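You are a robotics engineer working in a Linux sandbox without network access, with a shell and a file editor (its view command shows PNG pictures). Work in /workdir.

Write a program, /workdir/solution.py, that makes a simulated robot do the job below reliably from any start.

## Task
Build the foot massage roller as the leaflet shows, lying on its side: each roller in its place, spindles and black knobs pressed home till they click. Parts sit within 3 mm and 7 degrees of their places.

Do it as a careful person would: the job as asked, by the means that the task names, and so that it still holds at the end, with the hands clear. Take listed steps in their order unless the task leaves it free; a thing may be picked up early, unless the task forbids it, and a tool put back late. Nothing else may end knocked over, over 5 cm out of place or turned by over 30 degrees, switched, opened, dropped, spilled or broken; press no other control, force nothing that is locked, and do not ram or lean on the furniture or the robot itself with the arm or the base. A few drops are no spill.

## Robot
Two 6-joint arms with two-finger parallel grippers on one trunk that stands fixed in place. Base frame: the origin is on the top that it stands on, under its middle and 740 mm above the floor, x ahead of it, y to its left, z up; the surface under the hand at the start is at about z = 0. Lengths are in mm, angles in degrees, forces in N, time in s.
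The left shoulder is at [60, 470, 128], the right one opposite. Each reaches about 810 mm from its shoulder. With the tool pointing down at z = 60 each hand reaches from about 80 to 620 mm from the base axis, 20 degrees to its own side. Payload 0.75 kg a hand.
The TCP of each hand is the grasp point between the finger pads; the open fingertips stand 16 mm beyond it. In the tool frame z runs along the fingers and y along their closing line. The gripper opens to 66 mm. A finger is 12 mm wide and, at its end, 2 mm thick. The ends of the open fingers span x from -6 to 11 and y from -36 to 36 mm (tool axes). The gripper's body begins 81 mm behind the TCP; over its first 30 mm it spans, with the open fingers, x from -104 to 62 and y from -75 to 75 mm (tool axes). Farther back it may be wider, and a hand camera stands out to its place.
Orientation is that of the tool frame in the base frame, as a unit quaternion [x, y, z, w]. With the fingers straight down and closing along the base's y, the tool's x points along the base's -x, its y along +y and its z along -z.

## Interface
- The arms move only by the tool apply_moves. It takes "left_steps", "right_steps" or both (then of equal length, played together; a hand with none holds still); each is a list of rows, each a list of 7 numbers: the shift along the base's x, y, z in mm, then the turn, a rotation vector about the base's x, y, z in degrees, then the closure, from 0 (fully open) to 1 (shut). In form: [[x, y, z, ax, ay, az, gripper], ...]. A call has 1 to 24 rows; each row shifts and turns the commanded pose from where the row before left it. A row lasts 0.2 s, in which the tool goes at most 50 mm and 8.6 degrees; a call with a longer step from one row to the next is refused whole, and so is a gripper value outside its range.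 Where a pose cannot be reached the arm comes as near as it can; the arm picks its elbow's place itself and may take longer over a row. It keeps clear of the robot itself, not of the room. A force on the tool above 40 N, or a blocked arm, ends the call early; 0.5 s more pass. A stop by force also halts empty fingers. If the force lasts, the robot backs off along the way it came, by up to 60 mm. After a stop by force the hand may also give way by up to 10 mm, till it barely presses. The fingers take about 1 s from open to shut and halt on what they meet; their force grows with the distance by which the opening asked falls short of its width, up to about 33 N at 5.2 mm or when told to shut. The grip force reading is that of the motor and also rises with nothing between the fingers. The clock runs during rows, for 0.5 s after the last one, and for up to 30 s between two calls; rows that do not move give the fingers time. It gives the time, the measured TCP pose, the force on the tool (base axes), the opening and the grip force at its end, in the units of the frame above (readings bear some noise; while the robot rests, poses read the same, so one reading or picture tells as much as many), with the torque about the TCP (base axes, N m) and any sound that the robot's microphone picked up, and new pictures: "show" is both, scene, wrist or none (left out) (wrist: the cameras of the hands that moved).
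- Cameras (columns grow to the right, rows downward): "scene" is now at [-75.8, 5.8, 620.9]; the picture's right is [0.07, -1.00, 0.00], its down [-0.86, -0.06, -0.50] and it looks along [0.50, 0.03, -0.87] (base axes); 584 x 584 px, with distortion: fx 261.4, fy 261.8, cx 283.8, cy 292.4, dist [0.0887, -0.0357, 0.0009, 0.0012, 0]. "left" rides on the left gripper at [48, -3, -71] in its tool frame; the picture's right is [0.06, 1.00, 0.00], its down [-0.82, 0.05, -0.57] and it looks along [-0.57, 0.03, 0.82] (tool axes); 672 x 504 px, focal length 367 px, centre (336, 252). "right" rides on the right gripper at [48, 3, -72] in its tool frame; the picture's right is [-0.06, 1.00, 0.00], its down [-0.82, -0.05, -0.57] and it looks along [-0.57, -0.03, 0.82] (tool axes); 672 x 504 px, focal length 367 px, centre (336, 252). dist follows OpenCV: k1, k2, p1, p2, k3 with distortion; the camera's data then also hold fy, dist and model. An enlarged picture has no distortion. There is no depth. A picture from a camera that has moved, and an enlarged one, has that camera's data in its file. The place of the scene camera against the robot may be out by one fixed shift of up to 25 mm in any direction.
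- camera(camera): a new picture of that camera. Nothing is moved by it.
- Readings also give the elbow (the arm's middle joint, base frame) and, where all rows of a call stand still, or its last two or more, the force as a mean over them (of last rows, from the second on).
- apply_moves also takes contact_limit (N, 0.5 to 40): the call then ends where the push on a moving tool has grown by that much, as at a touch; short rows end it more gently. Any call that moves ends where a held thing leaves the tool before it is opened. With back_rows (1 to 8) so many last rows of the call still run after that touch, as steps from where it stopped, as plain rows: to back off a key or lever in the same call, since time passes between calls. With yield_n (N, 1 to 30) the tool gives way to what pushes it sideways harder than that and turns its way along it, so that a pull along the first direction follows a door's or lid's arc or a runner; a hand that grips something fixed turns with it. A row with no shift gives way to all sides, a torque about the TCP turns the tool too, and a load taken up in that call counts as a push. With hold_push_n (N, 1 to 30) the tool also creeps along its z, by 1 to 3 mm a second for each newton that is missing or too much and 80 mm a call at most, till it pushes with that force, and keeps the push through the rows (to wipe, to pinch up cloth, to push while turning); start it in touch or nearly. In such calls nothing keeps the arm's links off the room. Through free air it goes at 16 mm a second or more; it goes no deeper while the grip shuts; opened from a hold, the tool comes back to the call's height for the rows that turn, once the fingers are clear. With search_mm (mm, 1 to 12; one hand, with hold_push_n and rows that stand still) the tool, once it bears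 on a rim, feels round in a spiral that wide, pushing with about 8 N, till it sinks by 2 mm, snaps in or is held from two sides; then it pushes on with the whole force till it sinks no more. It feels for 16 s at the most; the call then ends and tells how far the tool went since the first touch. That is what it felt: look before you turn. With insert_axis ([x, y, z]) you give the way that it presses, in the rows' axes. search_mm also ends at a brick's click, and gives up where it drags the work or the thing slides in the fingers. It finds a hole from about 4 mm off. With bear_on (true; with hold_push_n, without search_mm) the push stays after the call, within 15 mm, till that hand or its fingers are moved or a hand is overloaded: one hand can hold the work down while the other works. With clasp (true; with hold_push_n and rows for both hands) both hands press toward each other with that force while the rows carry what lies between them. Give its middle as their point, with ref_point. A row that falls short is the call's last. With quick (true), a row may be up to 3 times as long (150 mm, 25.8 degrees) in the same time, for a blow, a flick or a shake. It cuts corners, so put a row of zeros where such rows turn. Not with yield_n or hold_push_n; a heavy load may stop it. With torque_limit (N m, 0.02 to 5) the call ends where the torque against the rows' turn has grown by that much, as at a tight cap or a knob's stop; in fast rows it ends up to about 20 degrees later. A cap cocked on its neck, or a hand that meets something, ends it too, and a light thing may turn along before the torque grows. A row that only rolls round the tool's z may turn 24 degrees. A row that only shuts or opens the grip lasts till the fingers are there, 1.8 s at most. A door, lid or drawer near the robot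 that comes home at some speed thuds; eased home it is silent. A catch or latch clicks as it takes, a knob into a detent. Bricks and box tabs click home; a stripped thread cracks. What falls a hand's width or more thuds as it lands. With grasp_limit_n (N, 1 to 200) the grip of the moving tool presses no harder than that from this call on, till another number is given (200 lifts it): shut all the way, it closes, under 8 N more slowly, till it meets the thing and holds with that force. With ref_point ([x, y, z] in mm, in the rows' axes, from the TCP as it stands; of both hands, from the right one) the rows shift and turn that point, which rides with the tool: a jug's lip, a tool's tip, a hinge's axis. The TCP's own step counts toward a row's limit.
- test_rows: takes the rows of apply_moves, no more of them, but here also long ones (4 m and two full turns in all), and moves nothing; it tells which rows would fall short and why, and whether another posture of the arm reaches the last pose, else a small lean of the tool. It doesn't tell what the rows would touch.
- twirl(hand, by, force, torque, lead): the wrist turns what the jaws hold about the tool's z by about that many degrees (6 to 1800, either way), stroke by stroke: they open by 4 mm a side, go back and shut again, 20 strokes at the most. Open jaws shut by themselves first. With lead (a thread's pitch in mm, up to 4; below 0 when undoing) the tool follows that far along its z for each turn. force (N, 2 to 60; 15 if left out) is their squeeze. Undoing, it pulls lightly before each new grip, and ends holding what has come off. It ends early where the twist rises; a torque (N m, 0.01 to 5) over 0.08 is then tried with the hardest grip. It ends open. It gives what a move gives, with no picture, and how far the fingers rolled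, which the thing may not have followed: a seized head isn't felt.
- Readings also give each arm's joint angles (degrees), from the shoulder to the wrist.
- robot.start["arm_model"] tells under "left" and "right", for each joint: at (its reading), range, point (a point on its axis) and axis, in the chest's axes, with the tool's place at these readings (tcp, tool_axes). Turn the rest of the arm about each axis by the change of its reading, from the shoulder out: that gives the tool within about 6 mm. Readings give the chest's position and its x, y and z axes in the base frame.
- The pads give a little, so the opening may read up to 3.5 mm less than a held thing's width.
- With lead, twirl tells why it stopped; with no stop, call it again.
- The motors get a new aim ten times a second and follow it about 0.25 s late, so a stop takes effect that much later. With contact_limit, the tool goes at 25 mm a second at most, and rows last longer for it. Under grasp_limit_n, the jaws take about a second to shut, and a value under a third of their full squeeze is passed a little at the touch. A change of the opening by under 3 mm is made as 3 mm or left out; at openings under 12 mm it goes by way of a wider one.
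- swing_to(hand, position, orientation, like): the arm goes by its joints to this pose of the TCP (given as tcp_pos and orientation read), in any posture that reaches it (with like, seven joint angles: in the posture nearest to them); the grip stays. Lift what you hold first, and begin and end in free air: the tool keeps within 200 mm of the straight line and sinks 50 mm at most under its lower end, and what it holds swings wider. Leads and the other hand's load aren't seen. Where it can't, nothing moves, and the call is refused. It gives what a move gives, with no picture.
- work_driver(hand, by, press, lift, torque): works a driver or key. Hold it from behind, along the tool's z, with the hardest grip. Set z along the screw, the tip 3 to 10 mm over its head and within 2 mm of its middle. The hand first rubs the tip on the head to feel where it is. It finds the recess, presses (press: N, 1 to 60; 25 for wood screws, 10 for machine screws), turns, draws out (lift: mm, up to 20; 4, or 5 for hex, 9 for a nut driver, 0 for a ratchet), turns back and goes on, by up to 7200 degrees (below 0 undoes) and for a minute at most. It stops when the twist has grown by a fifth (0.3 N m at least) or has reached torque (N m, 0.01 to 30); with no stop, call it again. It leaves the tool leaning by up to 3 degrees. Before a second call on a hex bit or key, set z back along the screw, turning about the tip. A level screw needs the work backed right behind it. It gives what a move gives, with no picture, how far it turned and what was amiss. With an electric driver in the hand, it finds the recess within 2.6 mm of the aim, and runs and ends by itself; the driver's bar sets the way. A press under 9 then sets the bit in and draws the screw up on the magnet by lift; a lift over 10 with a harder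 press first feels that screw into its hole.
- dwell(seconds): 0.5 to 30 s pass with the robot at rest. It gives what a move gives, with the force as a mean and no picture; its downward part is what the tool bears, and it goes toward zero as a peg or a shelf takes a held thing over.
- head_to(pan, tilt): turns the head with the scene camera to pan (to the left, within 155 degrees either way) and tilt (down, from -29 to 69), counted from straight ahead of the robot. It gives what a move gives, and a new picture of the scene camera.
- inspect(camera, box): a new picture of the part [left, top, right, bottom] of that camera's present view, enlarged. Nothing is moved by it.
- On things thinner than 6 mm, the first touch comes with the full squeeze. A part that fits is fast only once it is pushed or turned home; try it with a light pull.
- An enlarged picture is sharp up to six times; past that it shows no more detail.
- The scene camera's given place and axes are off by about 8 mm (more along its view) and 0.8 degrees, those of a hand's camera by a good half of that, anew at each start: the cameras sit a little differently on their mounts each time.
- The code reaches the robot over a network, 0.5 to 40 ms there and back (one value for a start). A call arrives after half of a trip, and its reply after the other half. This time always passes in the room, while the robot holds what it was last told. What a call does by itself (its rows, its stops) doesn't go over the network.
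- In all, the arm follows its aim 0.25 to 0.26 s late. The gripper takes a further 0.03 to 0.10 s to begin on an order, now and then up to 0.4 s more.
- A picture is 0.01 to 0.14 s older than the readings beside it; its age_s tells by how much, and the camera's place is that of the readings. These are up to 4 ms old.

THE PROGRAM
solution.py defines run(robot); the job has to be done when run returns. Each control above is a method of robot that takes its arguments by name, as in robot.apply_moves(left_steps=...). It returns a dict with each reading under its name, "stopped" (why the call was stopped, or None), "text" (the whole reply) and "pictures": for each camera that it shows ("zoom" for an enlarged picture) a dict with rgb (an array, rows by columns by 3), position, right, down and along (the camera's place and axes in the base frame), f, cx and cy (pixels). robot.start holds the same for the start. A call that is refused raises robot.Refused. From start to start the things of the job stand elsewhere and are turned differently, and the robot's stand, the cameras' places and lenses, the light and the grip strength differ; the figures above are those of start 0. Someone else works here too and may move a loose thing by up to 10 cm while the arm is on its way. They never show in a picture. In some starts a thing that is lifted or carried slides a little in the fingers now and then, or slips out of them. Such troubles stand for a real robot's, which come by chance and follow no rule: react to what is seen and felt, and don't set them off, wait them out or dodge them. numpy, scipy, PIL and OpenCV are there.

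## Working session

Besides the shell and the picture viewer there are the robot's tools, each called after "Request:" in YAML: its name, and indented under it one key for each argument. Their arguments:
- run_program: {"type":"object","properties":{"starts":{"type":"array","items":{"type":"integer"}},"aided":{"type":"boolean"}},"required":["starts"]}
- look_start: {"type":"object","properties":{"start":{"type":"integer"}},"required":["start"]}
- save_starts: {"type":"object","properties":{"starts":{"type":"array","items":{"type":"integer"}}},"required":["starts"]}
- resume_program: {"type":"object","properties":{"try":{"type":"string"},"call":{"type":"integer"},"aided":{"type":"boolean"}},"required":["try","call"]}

Start 0 reads:
time_s: 0.0
left_tcp_pos: [350.5, 40.9, 208.4]
left_orientation: [0.003, 1.0, 0.01, -0.006]
left_ft_force: [-1.7, 1.8, -1.1]
left_moment: [-0.04, 0.0, -0.01]
left_finger_gap: 66.0
left_finger_force: 0.0
left_joint angles: [55.9, 38.9, 0.0, 34.9, 0.0, 107.6, 55.5]
left_elbow: [190.8, 275.9, 324.0]
right_tcp_pos: [302.3, -290.5, 313.0]
right_orientation: [0.0, 1.0, -0.006, -0.007]
right_ft_force: [-0.7, -0.7, -0.4]
right_moment: [0.02, -0.02, -0.02]
right_finger_gap: 66.0
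right_finger_force: 0.1
right_joint angles: [36.6, -8.2, 0.0, 82.9, -0.1, 106.5, 36.5]
right_elbow: [73.2, -460.1, 433.0]
chest position: [0.2, 0.2, 127.7]
chest axes: [[1.0, 0.0, 0.0], [0.0, 1.0, 0.0], [0.0, 0.0, 1.0]]
head pan, tilt: [4.0, 60.0]
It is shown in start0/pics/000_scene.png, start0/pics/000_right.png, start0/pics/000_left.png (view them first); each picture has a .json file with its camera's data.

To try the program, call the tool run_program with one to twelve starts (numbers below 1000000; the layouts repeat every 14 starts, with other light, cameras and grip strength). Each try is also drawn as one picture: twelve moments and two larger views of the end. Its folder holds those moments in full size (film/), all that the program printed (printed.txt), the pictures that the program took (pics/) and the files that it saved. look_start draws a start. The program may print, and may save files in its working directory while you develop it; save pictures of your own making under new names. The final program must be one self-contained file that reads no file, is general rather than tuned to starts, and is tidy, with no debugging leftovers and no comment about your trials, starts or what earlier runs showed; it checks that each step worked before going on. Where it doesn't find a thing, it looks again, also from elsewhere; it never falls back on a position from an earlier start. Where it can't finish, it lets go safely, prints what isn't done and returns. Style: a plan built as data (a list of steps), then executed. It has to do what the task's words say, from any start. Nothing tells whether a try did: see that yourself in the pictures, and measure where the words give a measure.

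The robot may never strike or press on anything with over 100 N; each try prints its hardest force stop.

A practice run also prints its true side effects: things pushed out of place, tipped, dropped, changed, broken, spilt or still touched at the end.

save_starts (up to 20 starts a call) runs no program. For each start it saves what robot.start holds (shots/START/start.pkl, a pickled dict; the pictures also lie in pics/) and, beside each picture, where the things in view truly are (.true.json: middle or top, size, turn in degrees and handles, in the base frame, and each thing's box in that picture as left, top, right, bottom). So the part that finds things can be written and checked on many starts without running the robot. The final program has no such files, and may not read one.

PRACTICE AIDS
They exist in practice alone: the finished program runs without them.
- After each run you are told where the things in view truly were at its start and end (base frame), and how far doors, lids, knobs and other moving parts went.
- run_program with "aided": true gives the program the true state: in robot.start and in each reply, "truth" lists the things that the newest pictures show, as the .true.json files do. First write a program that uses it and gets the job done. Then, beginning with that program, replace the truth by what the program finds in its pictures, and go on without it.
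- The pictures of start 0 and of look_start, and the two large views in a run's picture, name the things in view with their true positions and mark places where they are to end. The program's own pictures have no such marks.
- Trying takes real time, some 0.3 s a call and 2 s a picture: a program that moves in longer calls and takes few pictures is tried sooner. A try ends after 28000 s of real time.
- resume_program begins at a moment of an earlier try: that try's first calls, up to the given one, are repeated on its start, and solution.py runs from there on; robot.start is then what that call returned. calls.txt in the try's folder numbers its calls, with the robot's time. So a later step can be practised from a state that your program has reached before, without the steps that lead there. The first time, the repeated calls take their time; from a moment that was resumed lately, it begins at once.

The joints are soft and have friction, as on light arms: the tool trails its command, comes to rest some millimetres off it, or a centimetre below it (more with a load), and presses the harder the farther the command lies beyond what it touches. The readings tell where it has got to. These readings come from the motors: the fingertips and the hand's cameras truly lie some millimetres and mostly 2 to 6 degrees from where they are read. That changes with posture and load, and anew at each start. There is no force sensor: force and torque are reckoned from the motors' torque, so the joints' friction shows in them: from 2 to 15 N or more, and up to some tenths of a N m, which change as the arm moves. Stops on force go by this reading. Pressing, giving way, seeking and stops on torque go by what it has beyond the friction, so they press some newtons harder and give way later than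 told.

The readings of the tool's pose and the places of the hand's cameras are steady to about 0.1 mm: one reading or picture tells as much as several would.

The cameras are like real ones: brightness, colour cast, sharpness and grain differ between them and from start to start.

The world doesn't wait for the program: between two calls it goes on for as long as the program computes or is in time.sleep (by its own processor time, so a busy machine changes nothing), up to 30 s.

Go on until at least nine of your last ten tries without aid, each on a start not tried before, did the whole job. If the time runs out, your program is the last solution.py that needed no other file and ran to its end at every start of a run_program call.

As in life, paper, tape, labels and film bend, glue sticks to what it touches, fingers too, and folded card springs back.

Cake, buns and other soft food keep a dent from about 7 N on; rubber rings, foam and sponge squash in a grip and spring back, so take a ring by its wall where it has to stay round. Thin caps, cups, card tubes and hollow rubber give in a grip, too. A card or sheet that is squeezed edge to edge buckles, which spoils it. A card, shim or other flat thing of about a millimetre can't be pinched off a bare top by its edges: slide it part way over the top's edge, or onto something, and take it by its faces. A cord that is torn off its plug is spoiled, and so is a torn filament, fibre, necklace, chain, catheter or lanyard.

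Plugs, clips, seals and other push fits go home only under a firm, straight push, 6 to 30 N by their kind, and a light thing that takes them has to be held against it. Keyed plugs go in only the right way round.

```bash
cd /workdir; ls -laR . | head -50; cat start0/pics/*.json; nproc; free -g; python3 -V; python3 -c "import cv2, scipy, numpy; print(cv2.__version__, scipy.__version__, numpy.__version__)"; pip list 2>/dev/null
```

```text
.:
total 16
drwxr-xr-x  4 agent agent 4096 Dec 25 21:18 .
drwxr-xr-x 22 root  root  4096 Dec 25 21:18 ..
drwxr-xr-x  2 agent agent 4096 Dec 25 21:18 pics
drwxr-xr-x  3 agent agent 4096 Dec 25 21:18 start0

./pics:
total 8
drwxr-xr-x 2 agent agent 4096 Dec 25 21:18 .
drwxr-xr-x 4 agent agent 4096 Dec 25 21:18 ..

./start0:
total 12
drwxr-xr-x 3 agent agent 4096 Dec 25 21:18 .
drwxr-xr-x 4 agent agent 4096 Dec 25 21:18 ..
drwxr-xr-x 2 agent agent 4096 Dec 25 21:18 pics

./start0/pics:
total 1368
drwxr-xr-x 2 agent agent   4096 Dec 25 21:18 .
drwxr-xr-x 3 agent agent   4096 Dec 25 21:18 ..
-rw-r--r-- 1 agent agent    193 Jan  1  1970 000_left.json
-rw-r--r-- 1 agent agent 492267 Jan  1  1970 000_left.png
-rw-r--r-- 1 agent agent    197 Jan  1  1970 000_right.json
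-rw-r--r-- 1 agent agent 352651 Jan  1  1970 000_right.png
-rw-r--r-- 1 agent agent    267 Jan  1  1970 000_scene.json
-rw-r--r-- 1 agent agent 525720 Jan  1  1970 000_scene.png
{"position": [303.1, 36.1, 280.6], "right": [-0.0537, 0.9984, 0.0199], "down": [0.8239, 0.033, 0.5658], "along": [0.5643, 0.0468, -0.8243], "f": 367.1, "cx": 336.0, "cy": 252.0, "age_s": 0.052}{"position": [255.2, -287.2, 384.6], "right": [0.059, 0.9982, -0.0134], "down": [0.8246, -0.0411, 0.5643], "along": [0.5627, -0.0443, -0.8255], "f": 367.1, "cx": 336.0, "cy": 252.0, "age_s": 0.033}{"position": [-75.8, 5.8, 620.9], "right": [0.0694, -0.9976, 0.0], "down": [-0.8639, -0.0601, -0.5], "along": [0.4988, 0.0347, -0.866], "f": 261.4, "cx": 283.8, "cy": 292.4, "fy": 261.8, "dist": [0.0887, -0.0357, 0.0009, 0.0012, 0], "model": "radial", "age_s": 0.045}2
               total        used        free      shared  buff/cache   available
Mem:               3           0           3           0           0           3
Swap:              0           0           0
Python 3.13.15
4.12.0 1.16.1 2.3.5
```

View /workdir/start0/pics/000_scene.png

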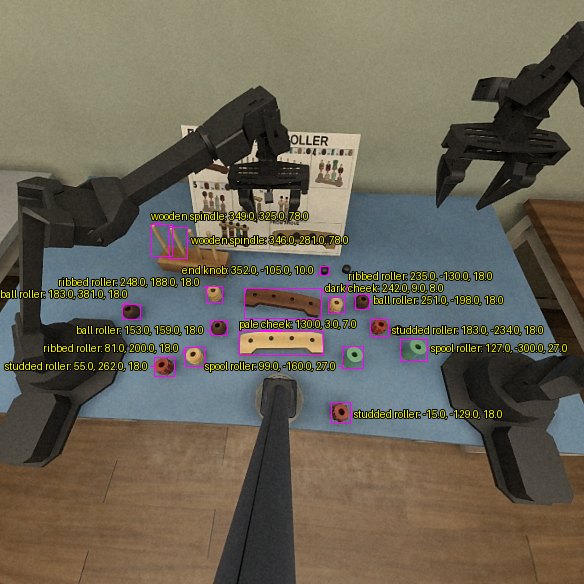

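View /workdir/start0/pics/000_right.png

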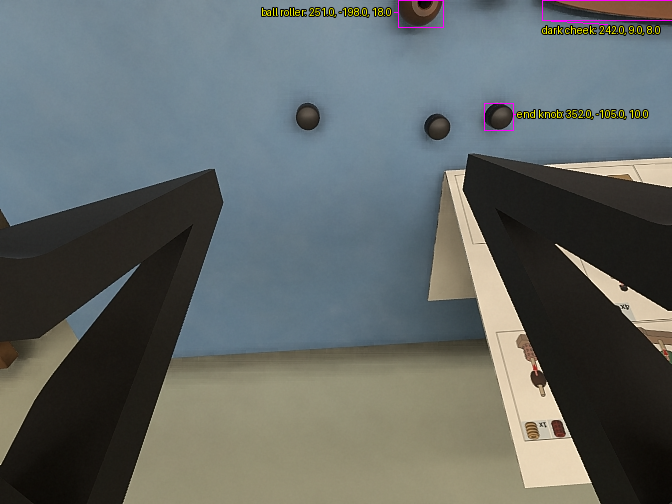

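View /workdir/start0/pics/000_left.png

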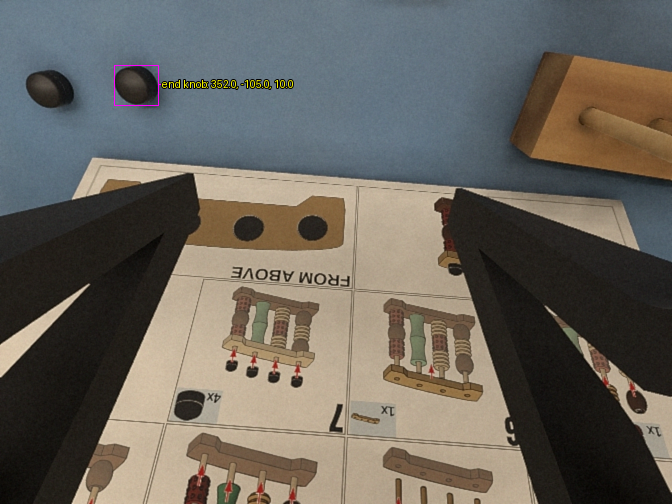

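Request:
save_starts:
  starts: [0,1,2,3,4,5,6,7,8,9,10,11,12,13]

```text
shots/0: start.pkl, pics/000_scene.true.json, pics/000_right.true.json, pics/000_left.true.json
shots/1: start.pkl, pics/000_scene.true.json, pics/000_right.true.json, pics/000_left.true.json
shots/2: start.pkl, pics/000_scene.true.json, pics/000_right.true.json, pics/000_left.true.json
shots/3: start.pkl, pics/000_scene.true.json, pics/000_right.true.json, pics/000_left.true.json
shots/4: start.pkl, pics/000_scene.true.json, pics/000_right.true.json, pics/000_left.true.json
shots/5: start.pkl, pics/000_scene.true.json, pics/000_right.true.json, pics/000_left.true.json
shots/6: start.pkl, pics/000_scene.true.json, pics/000_right.true.json, pics/000_left.true.json
shots/7: start.pkl, pics/000_scene.true.json, pics/000_right.true.json, pics/000_left.true.json
shots/8: start.pkl, pics/000_scene.true.json, pics/000_right.true.json, pics/000_left.true.json
shots/9: start.pkl, pics/000_scene.true.json, pics/000_right.true.json, pics/000_left.true.json
shots/10: start.pkl, pics/000_scene.true.json, pics/000_right.true.json, pics/000_left.true.json
shots/11: start.pkl, pics/000_scene.true.json, pics/000_right.true.json, pics/000_left.true.json
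shots/12: start.pkl, pics/000_scene.true.json, pics/000_right.true.json, pics/000_left.true.json
shots/13: start.pkl, pics/000_scene.true.json, pics/000_right.true.json, pics/000_left.true.json
```

```bash
cd /workdir; ls -R shots/0; cat shots/0/pics/*true.json; python3 -c "
import pickle
d=pickle.load(open('shots/0/start.pkl','rb'))
for k,v in d.items():
    if k=='pictures':
        for c,p in v.items(): print(c,{a:(b if a!='rgb' else b.shape) for a,b in p.items()})
    else: print(k,repr(v))
"
```

```text
shots/0:
pics
start.pkl

shots/0/pics:
000_left.json
000_left.png
000_left.true.json
000_right.json
000_right.png
000_right.true.json
000_scene.json
000_scene.png
000_scene.true.json
{"time_s": 0.0, "things": [{"name": "dark cheek", "centre": [242.0, 9.0, 8.0], "size": [200.0, 55.0, 16.0], "yaw": -96.0, "tilt": 0, "foot_top_z": [0.0, 16.0]}, {"name": "pale cheek", "centre": [130.0, 3.0, 7.0], "size": [200.0, 55.0, 14.0], "yaw": -86.0, "tilt": 0, "foot_top_z": [0.0, 14.0]}, {"name": "ball roller", "centre": [153.0, 159.0, 18.0], "size": [37.0, 37.0, 36.0], "yaw": -69.0, "tilt": 0, "foot_top_z": [0.0, 36.0]}, {"name": "ribbed roller", "centre": [81.0, 200.0, 18.0], "size": [34.0, 34.0, 36.0], "yaw": -96.0, "tilt": 0, "foot_top_z": [0.0, 36.0]}, {"name": "ball roller", "centre": [183.0, 381.0, 18.0], "size": [37.0, 37.0, 36.0], "yaw": -92.0, "tilt": 0, "foot_top_z": [0.0, 36.0]}, {"name": "ribbed roller", "centre": [235.0, -130.0, 18.0], "size": [34.0, 34.0, 36.0], "yaw": -108.0, "tilt": 0, "foot_top_z": [0.0, 36.0]}, {"name": "studded roller", "centre": [55.0, 262.0, 18.0], "size": [34.0, 34.0, 36.0], "yaw": -114.0, "tilt": 0, "foot_top_z": [0.0, 36.0]}, {"name": "ribbed roller", "centre": [248.0, 188.0, 18.0], "size": [34.0, 34.0, 36.0], "yaw": -68.0, "tilt": 0, "foot_top_z":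 [0.0, 36.0]}, {"name": "spool roller", "centre": [99.0, -160.0, 27.0], "size": [34.0, 34.0, 54.0], "yaw": -112.0, "tilt": 0, "foot_top_z": [0.0, 54.0]}, {"name": "spool roller", "centre": [127.0, -300.0, 27.0], "size": [34.0, 34.0, 54.0], "yaw": -117.0, "tilt": 0, "foot_top_z": [0.0, 54.0]}, {"name": "studded roller", "centre": [-15.0, -129.0, 18.0], "size": [34.0, 34.0, 36.0], "yaw": -88.0, "tilt": 0, "foot_top_z": [0.0, 36.0]}, {"name": "ball roller", "centre": [251.0, -198.0, 18.0], "size": [37.0, 37.0, 36.0], "yaw": -98.0, "tilt": 0, "foot_top_z": [0.0, 36.0]}, {"name": "studded roller", "centre": [183.0, -234.0, 18.0], "size": [34.0, 34.0, 36.0], "yaw": -85.0, "tilt": 0, "foot_top_z": [0.0, 36.0]}, {"name": "wooden spindle", "centre": [349.0, 325.0, 78.0], "size": [10.0, 10.0, 144.0], "yaw": -94.0, "tilt": 0, "foot_top_z": [6.0, 150.0]}, {"name": "end knob", "centre": [352.0, -105.0, 10.0], "size": [24.0, 24.0, 19.0], "yaw": -111.0, "tilt": 0, "foot_top_z": [0.0, 19.0], "box": [114, 65, 158, 105]}, {"name": "wooden spindle", "centre": [346.0, 281.0, 78.0], "size": [10.0, 10.0, 144.0], "yaw": -94.0, "tilt": 0, "foot_top_z": [6.0, 150.0]}]}{"time_s": 0.0, "things": [{"name": "dark cheek", "centre": [242.0, 9.0, 8.0], "size": [200.0, 55.0, 16.0], "yaw": -96.0, "tilt": 0, "foot_top_z": [0.0, 16.0], "box": [542, 0, 672, 20]}, {"name": "pale cheek", "centre": [130.0, 3.0, 7.0], "size": [200.0, 55.0, 14.0], "yaw": -86.0, "tilt": 0, "foot_top_z": [0.0, 14.0]}, {"name": "ball roller", "centre": [153.0, 159.0, 18.0], "size": [37.0, 37.0, 36.0], "yaw": -69.0, "tilt": 0, "foot_top_z": [0.0, 36.0]}, {"name": "ribbed roller", "centre": [81.0, 200.0, 18.0], "size": [34.0, 34.0, 36.0], "yaw": -96.0, "tilt": 0, "foot_top_z": [0.0, 36.0]}, {"name": "ball roller", "centre": [183.0, 381.0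, 18.0], "size": [37.0, 37.0, 36.0], "yaw": -92.0, "tilt": 0, "foot_top_z": [0.0, 36.0]}, {"name": "ribbed roller", "centre": [235.0, -130.0, 18.0], "size": [34.0, 34.0, 36.0], "yaw": -108.0, "tilt": 0, "foot_top_z": [0.0, 36.0]}, {"name": "studded roller", "centre": [55.0, 262.0, 18.0], "size": [34.0, 34.0, 36.0], "yaw": -114.0, "tilt": 0, "foot_top_z": [0.0, 36.0]}, {"name": "ribbed roller", "centre": [248.0, 188.0, 18.0], "size": [34.0, 34.0, 36.0], "yaw": -68.0, "tilt": 0, "foot_top_z": [0.0, 36.0]}, {"name": "spool roller", "centre": [99.0, -160.0, 27.0], "size": [34.0, 34.0, 54.0], "yaw": -112.0, "tilt": 0, "foot_top_z": [0.0, 54.0]}, {"name": "spool roller", "centre": [127.0, -300.0, 27.0], "size": [34.0, 34.0, 54.0], "yaw": -117.0, "tilt": 0, "foot_top_z": [0.0, 54.0]}, {"name": "studded roller", "centre": [-15.0, -129.0, 18.0], "size": [34.0, 34.0, 36.0], "yaw": -88.0, "tilt": 0, "foot_top_z": [0.0, 36.0]}, {"name": "ball roller", "centre": [251.0, -198.0, 18.0], "size": [37.0, 37.0, 36.0], "yaw": -98.0, "tilt": 0, "foot_top_z": [0.0, 36.0], "box": [398, 0, 443, 27]}, {"name": "studded roller", "centre": [183.0, -234.0, 18.0], "size": [34.0, 34.0, 36.0], "yaw": -85.0, "tilt": 0, "foot_top_z": [0.0, 36.0]}, {"name": "wooden spindle", "centre": [349.0, 325.0, 78.0], "size": [10.0, 10.0, 144.0], "yaw": -94.0, "tilt": 0, "foot_top_z": [6.0, 150.0]}, {"name": "end knob", "centre": [352.0, -105.0, 10.0], "size": [24.0, 24.0, 19.0], "yaw": -111.0, "tilt": 0, "foot_top_z": [0.0, 19.0], "box": [484, 103, 513, 130]}, {"name": "wooden spindle", "centre": [346.0, 281.0, 78.0], "size": [10.0, 10.0, 144.0], "yaw": -94.0, "tilt": 0, "foot_top_z": [6.0, 150.0]}]}{"time_s": 0.0, "things": [{"name": "dark cheek", "centre": [242.0, 9.0, 8.0], "size": [200.0, 55.0, 16.0], "yaw": -96.0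, "tilt": 0, "foot_top_z": [0.0, 16.0], "box": [244, 288, 321, 318]}, {"name": "pale cheek", "centre": [130.0, 3.0, 7.0], "size": [200.0, 55.0, 14.0], "yaw": -86.0, "tilt": 0, "foot_top_z": [0.0, 14.0], "box": [239, 331, 323, 355]}, {"name": "ball roller", "centre": [153.0, 159.0, 18.0], "size": [37.0, 37.0, 36.0], "yaw": -69.0, "tilt": 0, "foot_top_z": [0.0, 36.0], "box": [210, 320, 227, 335]}, {"name": "ribbed roller", "centre": [81.0, 200.0, 18.0], "size": [34.0, 34.0, 36.0], "yaw": -96.0, "tilt": 0, "foot_top_z": [0.0, 36.0], "box": [185, 347, 204, 366]}, {"name": "ball roller", "centre": [183.0, 381.0, 18.0], "size": [37.0, 37.0, 36.0], "yaw": -92.0, "tilt": 0, "foot_top_z": [0.0, 36.0], "box": [122, 304, 140, 319]}, {"name": "ribbed roller", "centre": [235.0, -130.0, 18.0], "size": [34.0, 34.0, 36.0], "yaw": -108.0, "tilt": 0, "foot_top_z": [0.0, 36.0], "box": [328, 297, 344, 313]}, {"name": "studded roller", "centre": [55.0, 262.0, 18.0], "size": [34.0, 34.0, 36.0], "yaw": -114.0, "tilt": 0, "foot_top_z": [0.0, 36.0], "box": [154, 357, 174, 376]}, {"name": "ribbed roller", "centre": [248.0, 188.0, 18.0], "size": [34.0, 34.0, 36.0], "yaw": -68.0, "tilt": 0, "foot_top_z": [0.0, 36.0], "box": [206, 286, 222, 302]}, {"name": "spool roller", "centre": [99.0, -160.0, 27.0], "size": [34.0, 34.0, 54.0], "yaw": -112.0, "tilt": 0, "foot_top_z": [0.0, 54.0], "box": [342, 346, 363, 368]}, {"name": "spool roller", "centre": [127.0, -300.0, 27.0], "size": [34.0, 34.0, 54.0], "yaw": -117.0, "tilt": 0, "foot_top_z": [0.0, 54.0], "box": [400, 339, 427, 361]}, {"name": "studded roller", "centre": [-15.0, -129.0, 18.0], "size": [34.0, 34.0, 36.0], "yaw": -88.0, "tilt": 0, "foot_top_z": [0.0, 36.0], "box": [331, 402, 350, 423]}, {"name": "ball roller", "centre": [251.0, -198.0, 18.0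], "size": [37.0, 37.0, 36.0], "yaw": -98.0, "tilt": 0, "foot_top_z": [0.0, 36.0], "box": [355, 294, 369, 309]}, {"name": "studded roller", "centre": [183.0, -234.0, 18.0], "size": [34.0, 34.0, 36.0], "yaw": -85.0, "tilt": 0, "foot_top_z": [0.0, 36.0], "box": [370, 319, 388, 336]}, {"name": "wooden spindle", "centre": [349.0, 325.0, 78.0], "size": [10.0, 10.0, 144.0], "yaw": -94.0, "tilt": 0, "foot_top_z": [6.0, 150.0], "box": [151, 224, 172, 256]}, {"name": "end knob", "centre": [352.0, -105.0, 10.0], "size": [24.0, 24.0, 19.0], "yaw": -111.0, "tilt": 0, "foot_top_z": [0.0, 19.0], "box": [320, 266, 329, 275]}, {"name": "wooden spindle", "centre": [346.0, 281.0, 78.0], "size": [10.0, 10.0, 144.0], "yaw": -94.0, "tilt": 0, "foot_top_z": [6.0, 150.0], "box": [169, 227, 187, 258]}]}stopped None
text 'time_s: 0.0\nleft_tcp_pos: [350.5, 40.9, 208.4]\nleft_orientation: [0.003, 1.0, 0.01, -0.006]\nleft_ft_force: [-1.7, 1.8, -1.1]\nleft_moment: [-0.04, 0.0, -0.01]\nleft_finger_gap: 66.0\nleft_finger_force: 0.0\nleft_joint angles: [55.9, 38.9, 0.0, 34.9, 0.0, 107.6, 55.5]\nleft_elbow: [190.8, 275.9, 324.0]\nright_tcp_pos: [302.3, -290.5, 313.0]\nright_orientation: [0.0, 1.0, -0.006, -0.007]\nright_ft_force: [-0.7, -0.7, -0.4]\nright_moment: [0.02, -0.02, -0.02]\nright_finger_gap: 66.0\nright_finger_force: 0.1\nright_joint angles: [36.6, -8.2, 0.0, 82.9, -0.1, 106.5, 36.5]\nright_elbow: [73.2, -460.1, 433.0]\nchest position: [0.2, 0.2, 127.7]\nchest axes: [[1.0, 0.0, 0.0], [0.0, 1.0, 0.0], [0.0, 0.0, 1.0]]\nhead pan, tilt: [4.0, 60.0]'
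time_s 0.0
left_tcp_pos [350.5, 40.9, 208.4]
left_orientation [0.003, 1.0, 0.01, -0.006]
left_ft_force [-1.7, 1.8, -1.1]
left_moment [-0.04, 0.0, -0.01]
left_finger_gap 66.0
left_finger_force 0.0
left_joint angles [55.9, 38.9, 0.0, 34.9, 0.0, 107.6, 55.5]
left_elbow [190.8, 275.9, 324.0]
right_tcp_pos [302.3, -290.5, 313.0]
right_orientation [0.0, 1.0, -0.006, -0.007]
right_ft_force [-0.7, -0.7, -0.4]
right_moment [0.02, -0.02, -0.02]
right_finger_gap 66.0
right_finger_force 0.1
right_joint angles [36.6, -8.2, 0.0, 82.9, -0.1, 106.5, 36.5]
right_elbow [73.2, -460.1, 433.0]
chest position [0.2, 0.2, 127.7]
chest axes [[1.0, 0.0, 0.0], [0.0, 1.0, 0.0], [0.0, 0.0, 1.0]]
head pan, tilt [4.0, 60.0]
scene {'position': array([-75.8,   5.8, 620.9]), 'right': array([ 0.0694, -0.9976,  0.    ]), 'down': array([-0.8639, -0.0601, -0.5   ]), 'along': array([ 0.4988,  0.0347, -0.866 ]), 'f': 261.4, 'cx': 283.8, 'cy': 292.4, 'fy': 261.8, 'dist': array([ 0.0887, -0.0357,  0.0009,  0.0012,  0.    ]), 'model': 'radial', 'age_s': 0.045, 'rgb': (584, 584, 3)}
right {'position': array([ 255.2, -287.2,  384.6]), 'right': array([ 0.059 ,  0.9982, -0.0134]), 'down': array([ 0.8246, -0.0411,  0.5643]), 'along': array([ 0.5627, -0.0443, -0.8255]), 'f': 367.1, 'cx': 336.0, 'cy': 252.0, 'age_s': 0.033, 'rgb': (504, 672, 3)}
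left {'position': array([303.1,  36.1, 280.6]), 'right': array([-0.0537,  0.9984,  0.0199]), 'down': array([0.8239, 0.033 , 0.5658]), 'along': array([ 0.5643,  0.0468, -0.8243]), 'f': 367.1, 'cx': 336.0, 'cy': 252.0, 'age_s': 0.052, 'rgb': (504, 672, 3)}
arm_model {'left': {'at': [55.93, 38.87, 0.0, 34.88, -0.01, 107.58, 55.55], 'range': [[-175.0, 175.0], [-104.0, 70.0], [0.0, 0.0], [2.0, 178.0], [-175.0, 175.0], [-105.0, 126.0], [-175.0, 175.0]], 'point': [[60.0, 470.0, -48.0], [60.0, 470.0, 0.0], [60.0, 470.0, 0.0], [191.4, 275.6, 196.2], [299.0, 116.6, 252.2], [352.8, 37.0, 280.2], [351.4, 39.1, 175.4]], 'axis': [[0.0, 0.0, -1.0], [0.8284, 0.5602, 0.0], [0.0, 0.0, 0.0], [0.8284, 0.5602, 0.0], [-0.5378, 0.7953, -0.2797], [0.8284, 0.5602, 0.0001], [0.013, -0.0194, 0.9997]], 'slides': [False, False, False, False, False, False, False], 'tcp': [350.3, 40.9, 80.5], 'tool_axes': [[-0.9999, 0.0058, 0.0123], [0.006, 0.9998, 0.0193], [-0.0122, 0.0194, -0.9997]]}, 'right': {'at': [36.6, -8.23, 0.0, 82.89, -0.07, 106.46, 36.5], 'range': [[-175.0, 175.0], [-104.0, 70.0], [0.0, 0.0], [2.0, 178.0], [-175.0, 175.0], [-105.0, 126.0], [-175.0, 175.0]], 'point': [[60.0, -470.0, -48.0], [60.0, -470.0, 0.0], [60.0, -470.0, 0.0], [72.8, -460.5, 305.5], [227.7, -345.5, 358.4], [305.1, -288.0, 384.8], [303.5, -289.3, 280.1]], 'axis': [[0.0, 0.0, 1.0], [-0.5962, 0.8028, 0.0], [0.0, 0.0, 0.0], [-0.5962, 0.8028, 0.0], [0.7742, 0.575, 0.2645], [-0.5959, 0.803, -0.0012], [-0.0149, -0.0126, -0.9998]], 'slides': [False, False, False, False, False, False, False], 'tcp': [302.2, -290.5, 185.1], 'tool_axes': [[-0.9999, -0.0005, 0.0141], [-0.0006, 0.9999, -0.0126], [-0.0141, -0.0126, -0.9998]]}}
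```

```bash
cd /workdir; mkdir -p dev; python3 -c "
from PIL import Image
import pickle, numpy as np
ims=[]
for s in range(14):
    d=pickle.load(open(f'shots/{s}/start.pkl','rb'))
    ims.append(d['pictures']['scene']['rgb'][100:460])
    print(s,d['left_tcp_pos'],d['right_tcp_pos'],d['head pan, tilt'],d['pictures']['scene']['position'],d['pictures']['scene']['f'],d['pictures']['left']['f'])
Image.fromarray(np.vstack([np.hstack(ims[i*3:i*3+3]) for i in range(3)])).save('dev/m1.png')
Image.fromarray(np.vstack([np.hstack(ims[9:12]),np.hstack(ims[12:14]+[ims[0]*0])])).save('dev/m2.png')
"
```

```text
0 [350.5, 40.9, 208.4] [302.3, -290.5, 313.0] [4.0, 60.0] [-75.8   5.8 620.9] 261.4 367.1
1 [286.4, 18.6, 208.7] [371.1, -357.1, 263.0] [3.1, 68.2] [-90.3   3.8 609.8] 300.5 367.1
2 [287.1, -1.7, 208.2] [320.6, -311.4, 267.4] [5.3, 55.9] [-69.4   8.4 627.2] 256.1 367.1
3 [345.4, 69.0, 208.6] [290.2, -202.1, 285.3] [0.4, 65.4] [-8.510e+01  5.000e-01  6.133e+02] 257.6 367.1
4 [349.9, 432.1, 280.6] [394.8, -470.3, 202.0] [0.2, 66.9] [-8.780e+01  2.000e-01  6.113e+02] 291.9 367.1
5 [395.2, 469.6, 237.6] [402.3, -400.9, 244.7] [-3.7, 60.7] [-77.   -5.4 619.7] 269.6 367.1
6 [347.2, 58.3, 208.9] [312.2, -326.1, 303.6] [1.7, 64.5] [-83.4   2.3 614.5] 269.9 367.1
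7 [343.3, 80.3, 209.0] [346.8, -231.7, 210.9] [-1.6, 65.3] [-84.9  -2.  613.5] 260.0 367.1
8 [287.6, 6.9, 208.1] [319.7, -312.1, 266.6] [-1.5, 65.1] [-84.5  -1.9 613.7] 269.5 367.1
9 [287.3, 4.8, 208.6] [382.2, -305.6, 259.3] [1.5, 66.9] [-87.8   1.9 611.4] 270.1 367.1
10 [374.7, 291.1, 247.1] [283.9, -43.4, 245.5] [15.9, 68.0] [-92.4  19.2 610. ] 270.4 367.1
11 [287.0, -3.5, 209.0] [290.2, -301.8, 336.3] [-3.5, 68.4] [-90.8  -4.2 609.5] 274.4 367.1
12 [394.5, 470.8, 201.9] [278.1, -403.1, 315.7] [1.1, 68.8] [-91.2   1.3 609.1] 256.4 367.1
13 [344.5, 380.3, 296.4] [394.6, -470.1, 202.1] [6.1, 65.6] [-85.8   8.  613. ] 256.0 367.1
```

View /workdir/dev/m1.png

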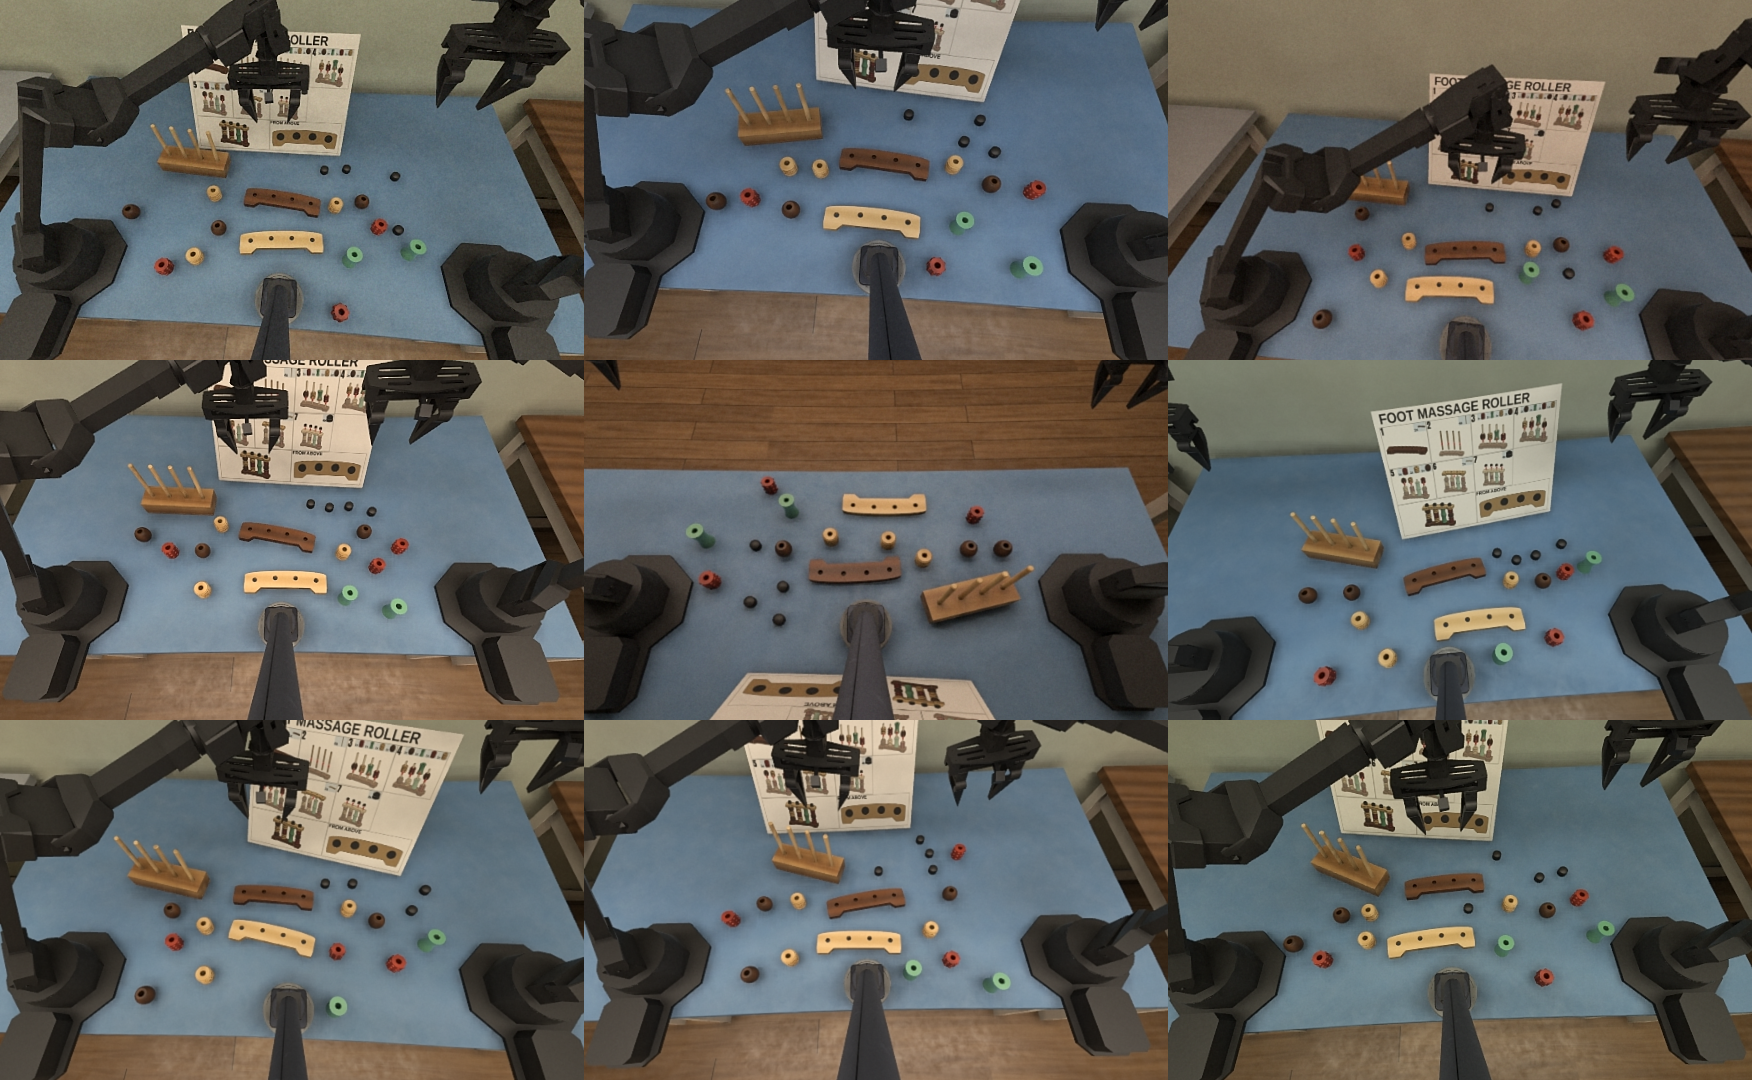

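View /workdir/dev/m2.png

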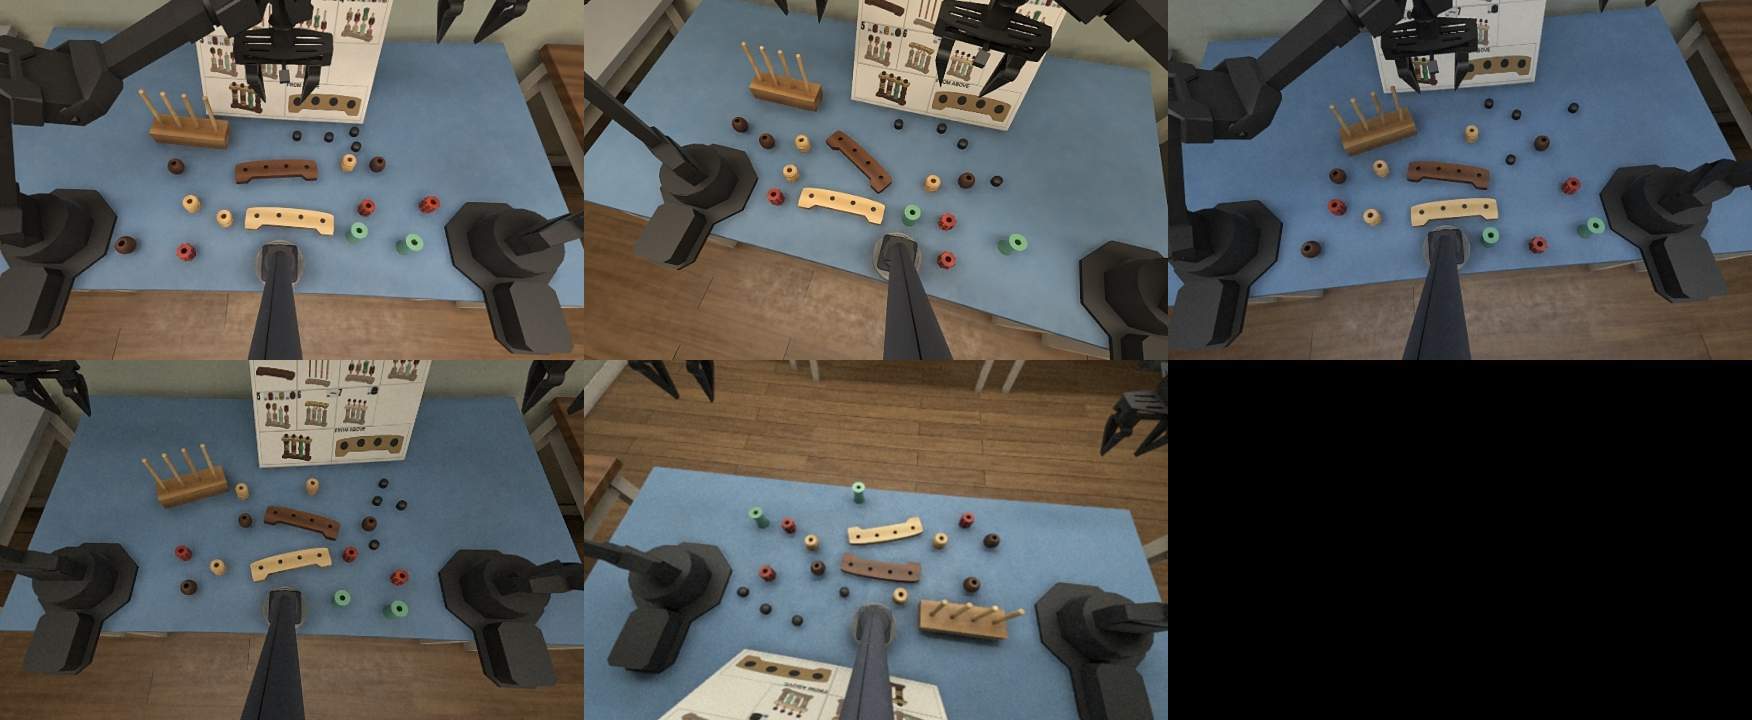

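```bash
cd /workdir; cat > solution.py <<'EOF'
import numpy as np
from PIL import Image
def run(robot):
    r=robot.head_to(pan=-8,tilt=45)
    print(r['text'])
    Image.fromarray(r['pictures']['scene']['rgb']).save('a_scene.png')
    print(robot.start.get('truth'))
    for i,b in enumerate([[170,190,400,370]]):
        z=robot.inspect(camera='scene',box=b)
        print(z['text'],{k:(v if k!='rgb' else v.shape) for k,v in z['pictures']['zoom'].items()})
    for i,b in enumerate([[170,190,290,290],[270,190,390,290],[170,270,290,370],[270,270,390,370]]):
        z=robot.inspect(camera='scene',box=b)
    print(dir(robot))
EOF
```

```text
(no output)
```

Request:
run_program:
  starts: [5]
  aided: true

```text
start 5: the program ran to its end; ended at 2 s after 6 calls; force stops 0; side effects: none; picture: runs/002_start5/film.png
truly, at the start (base frame, mm): dark cheek middle [225.0, -6.0, 8.0], turned -79.0 degrees; pale cheek middle [102.0, -75.0, 7.0], turned -87.0 degrees; ball roller middle [196.0, 312.0, 18.0], turned -117.0 degrees; ribbed roller middle [43.0, 124.0, 18.0], turned -71.0 degrees; ball roller middle [194.0, 214.0, 18.0], turned -95.0 degrees; ribbed roller middle [194.0, -163.0, 18.0], turned -81.0 degrees; studded roller middle [21.0, 246.0, 18.0], turned -104.0 degrees; ribbed roller middle [126.0, 188.0, 18.0], turned -75.0 degrees; spool roller middle [29.0, -111.0, 27.0], turned -79.0 degrees; spool roller middle [222.0, -355.0, 27.0], turned -114.0 degrees; studded roller middle [57.0, -229.0, 18.0], turned -99.0 degrees; ball roller middle [187.0, -238.0, 18.0], turned -80.0 degrees; studded roller middle [205.0, -296.0, 18.0], turned -72.0 degrees; wooden spindle middle [330.0, 307.0, 78.0], turned -105.0 degrees; end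 knob middle [253.0, -191.0, 10.0], turned -76.0 degrees; wooden spindle middle [318.0, 265.0, 78.0], turned -105.0 degrees
truly, at the end (base frame, mm): dark cheek middle [225.0, -6.0, 8.0], turned -79.0 degrees; pale cheek middle [102.0, -75.0, 7.0], turned -87.0 degrees; ball roller middle [196.0, 312.0, 18.0], turned -117.0 degrees; ribbed roller middle [43.0, 124.0, 18.0], turned -71.0 degrees; ball roller middle [194.0, 214.0, 18.0], turned -95.0 degrees; ribbed roller middle [194.0, -163.0, 18.0], turned -81.0 degrees; studded roller middle [21.0, 246.0, 18.0], turned -104.0 degrees; ribbed roller middle [126.0, 188.0, 18.0], turned -75.0 degrees; spool roller middle [29.0, -111.0, 27.0], turned -79.0 degrees; spool roller middle [222.0, -355.0, 27.0], turned -114.0 degrees; studded roller middle [57.0, -229.0, 18.0], turned -99.0 degrees; ball roller middle [187.0, -238.0, 18.0], turned -80.0 degrees; studded roller middle [205.0, -296.0, 18.0], turned -72.0 degrees; wooden spindle middle [330.0, 307.0, 78.0], turned -105.0 degrees; end knob middle [253.0, -191.0, 10.0], turned -76.0 degrees; wooden spindle middle [318.0, 265.0, 78.0], turned -105.0 degrees
.0, 34.0, 36.0], 'yaw': -71.0, 'tilt': 0, 'foot_top_z': [0.0, 36.0]}, {'name': 'ball roller', 'centre': [194.0, 214.0, 18.0], 'size': [37.0, 37.0, 36.0], 'yaw': -95.0, 'tilt': 0, 'foot_top_z': [0.0, 36.0]}, {'name': 'ribbed roller', 'centre': [194.0, -163.0, 18.0], 'size': [34.0, 34.0, 36.0], 'yaw': -81.0, 'tilt': 0, 'foot_top_z': [0.0, 36.0]}, {'name': 'studded roller', 'centre': [21.0, 246.0, 18.0], 'size': [34.0, 34.0, 36.0], 'yaw': -104.0, 'tilt': 0, 'foot_top_z': [0.0, 36.0]}, {'name': 'ribbed roller', 'centre': [126.0, 188.0, 18.0], 'size': [34.0, 34.0, 36.0], 'yaw': -75.0, 'tilt': 0, 'foot_top_z':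 [0.0, 36.0]}, {'name': 'spool roller', 'centre': [29.0, -111.0, 27.0], 'size': [34.0, 34.0, 54.0], 'yaw': -79.0, 'tilt': 0, 'foot_top_z': [0.0, 54.0]}, {'name': 'spool roller', 'centre': [222.0, -355.0, 27.0], 'size': [34.0, 34.0, 54.0], 'yaw': -114.0, 'tilt': 0, 'foot_top_z': [0.0, 54.0]}, {'name': 'studded roller', 'centre': [57.0, -229.0, 18.0], 'size': [34.0, 34.0, 36.0], 'yaw': -99.0, 'tilt': 0, 'foot_top_z': [0.0, 36.0]}, {'name': 'ball roller', 'centre': [187.0, -238.0, 18.0], 'size': [37.0, 37.0, 36.0], 'yaw': -80.0, 'tilt': 0, 'foot_top_z': [0.0, 36.0]}, {'name': 'studded roller', 'centre': [205.0, -296.0, 18.0], 'size': [34.0, 34.0, 36.0], 'yaw': -72.0, 'tilt': 0, 'foot_top_z': [0.0, 36.0]}, {'name': 'wooden spindle', 'centre': [330.0, 307.0, 78.0], 'size': [10.0, 10.0, 144.0], 'yaw': -105.0, 'tilt': 0, 'foot_top_z': [6.0, 150.0]}, {'name': 'end knob', 'centre': [253.0, -191.0, 10.0], 'size': [24.0, 24.0, 19.0], 'yaw': -76.0, 'tilt': 0, 'foot_top_z': [0.0, 19.0]}, {'name': 'wooden spindle', 'centre': [318.0, 265.0, 78.0], 'size': [10.0, 10.0, 144.0], 'yaw': -105.0, 'tilt': 0, 'foot_top_z': [6.0, 150.0]}]
2.58 times; it has an f, cx and cy of its own {'position': array([-54.7, -15. , 645.9]), 'right': array([-0.1406, -0.9901,  0.    ]), 'down': array([-0.7004,  0.0995, -0.7068]), 'along': array([ 0.6997, -0.0994, -0.7074]), 'f': 694.6, 'cx': 289.3, 'cy': 323.2, 'age_s': 0.112, 'rgb': (584, 584, 3)}
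['Refused', '__class__', '__delattr__', '__dict__', '__dir__', '__doc__', '__eq__', '__firstlineno__', '__format__', '__ge__', '__getattr__', '__getattribute__', '__getstate__', '__gt__', '__hash__', '__init__', '__init_subclass__', '__le__', '__lt__', '__module__', '__ne__', '__new__', '__reduce__', '__reduce_ex__', '__repr__', '__setattr__', '__sizeof__', '__static_attributes__', '__str__', '__subclasshook__', '__weakref__', '_answer', '_n', 'start']
```

```bash
cd /workdir; ls -R runs/002_start5; cat runs/002_start5/calls.txt; head -c 1500 runs/002_start5/printed.txt
```

```text
runs/002_start5:
a_scene.png
calls.txt
film
film.png
pics
printed.txt
solution.py

runs/002_start5/film:
00_0s.png
01_0s.png
02_0s.png
03_1s.png
04_1s.png
05_1s.png
06_1s.png
07_1s.png
08_1s.png
09_2s.png
10_2s.png
11_2s.png

runs/002_start5/pics:
000_left.json
000_left.png
000_right.json
000_right.png
000_scene.json
000_scene.png
001_scene.json
001_scene.png
002_zoom.json
002_zoom.png
003_zoom.json
003_zoom.png
004_zoom.json
004_zoom.png
005_zoom.json
005_zoom.png
006_zoom.json
006_zoom.png
1 1.2 s head_to
2 1.4 s inspect
3 1.4 s inspect
4 1.5 s inspect
5 1.5 s inspect
6 1.5 s inspect
time_s: 1.2
left_tcp_pos: [395.2, 469.6, 237.7]
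left_orientation: [0.001, 1.0, 0.001, -0.01]
left_ft_force: [-2.2, 0.2, -1.5]
left_moment: [0.01, -0.12, 0.03]
left_finger_gap: 65.9
left_finger_force: 0.1
left_joint angles: [0.2, -3.9, 0.0, 92.8, -0.1, 92.2, 0.0]
left_elbow: [99.0, 469.9, 431.1]
right_tcp_pos: [402.2, -400.5, 244.7]
right_orientation: [-0.001, 1.0, -0.001, -0.009]
right_ft_force: [-1.0, 0.8, 0.0]
right_moment: [-0.04, 0.02, -0.05]
right_finger_gap: 65.9
right_finger_force: 0.0
right_joint angles: [11.4, -1.1, 0.0, 88.2, 0.1, 94.1, 11.3]
right_elbow: [113.0, -458.9, 428.9]
chest position: [0.1, 0.1, 127.8]
chest axes: [[1.0, 0.0, 0.0], [0.0, 1.0, 0.0], [0.0, 0.0, 1.0]]
head pan, tilt: [-8.1, 45.0]
[{'name': 'dark cheek', 'centre': [225.0, -6.0, 8.0], 'size': [200.0, 55.0, 16.0], 'yaw': -79.0, 'tilt': 0, 'foot_top_z': [0.0, 16.0]}, {'name': 'pale cheek', 'centre': [102.0, -75.0, 7.0], 'size': [200.0, 55.0, 14.0], 'yaw': -87.0, 'tilt': 0, 'foot_top_z': [0.0, 14.0]}, {'name': 'ball roller', 'centre': [196.0, 312.0, 18.0], 'size': [37.0, 37.0, 36.0], 'yaw': -117.0, 'tilt': 0, 'foot_top_z': [0.0, 36.0]}, {'name': 'ribbed roller', 'centre': [43.0, 124.0, 18.0], 'size': [34.0, 34.0, 36.0], 'yaw': -71.0, 'tilt': 0, 'foot_top_z': [0.0, 36.0]}, {'name': 'ball roller', 'centre': [194.0, 214.0, 18.0], 'size': [37.0, 37.0, 36.0], 'yaw': -95.0, 'tilt': 0, 'foot_top_z': [0.0, 36.0]}, {'name': 'ribbed roller', 'centre': [194.0, -163.0, 18.0], 'size': [34.0, 34.0, 36.0], 'yaw':
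```

View /workdir/runs/002_start5/film.png

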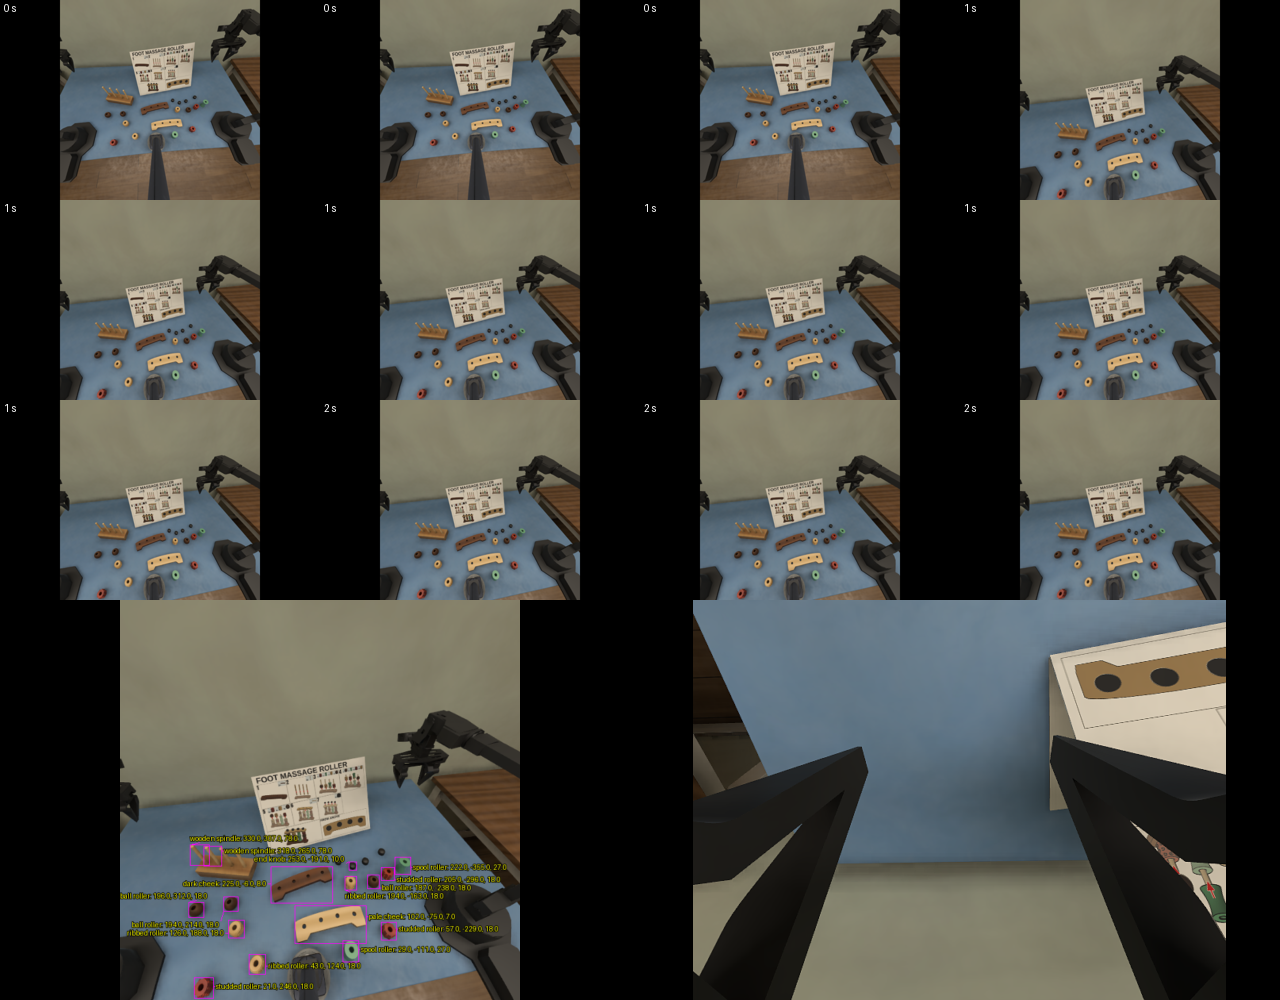

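```bash
cd /workdir; python3 -c "
from PIL import Image
import numpy as np
a=[np.array(Image.open(f'runs/002_start5/pics/00{i}_zoom.png').convert('RGB')) for i in (3,4,5,6)]
Image.fromarray(np.vstack([np.hstack(a[:2]),np.hstack(a[2:])])).save('dev/m1.png')
"
```

```text
(no output)
```

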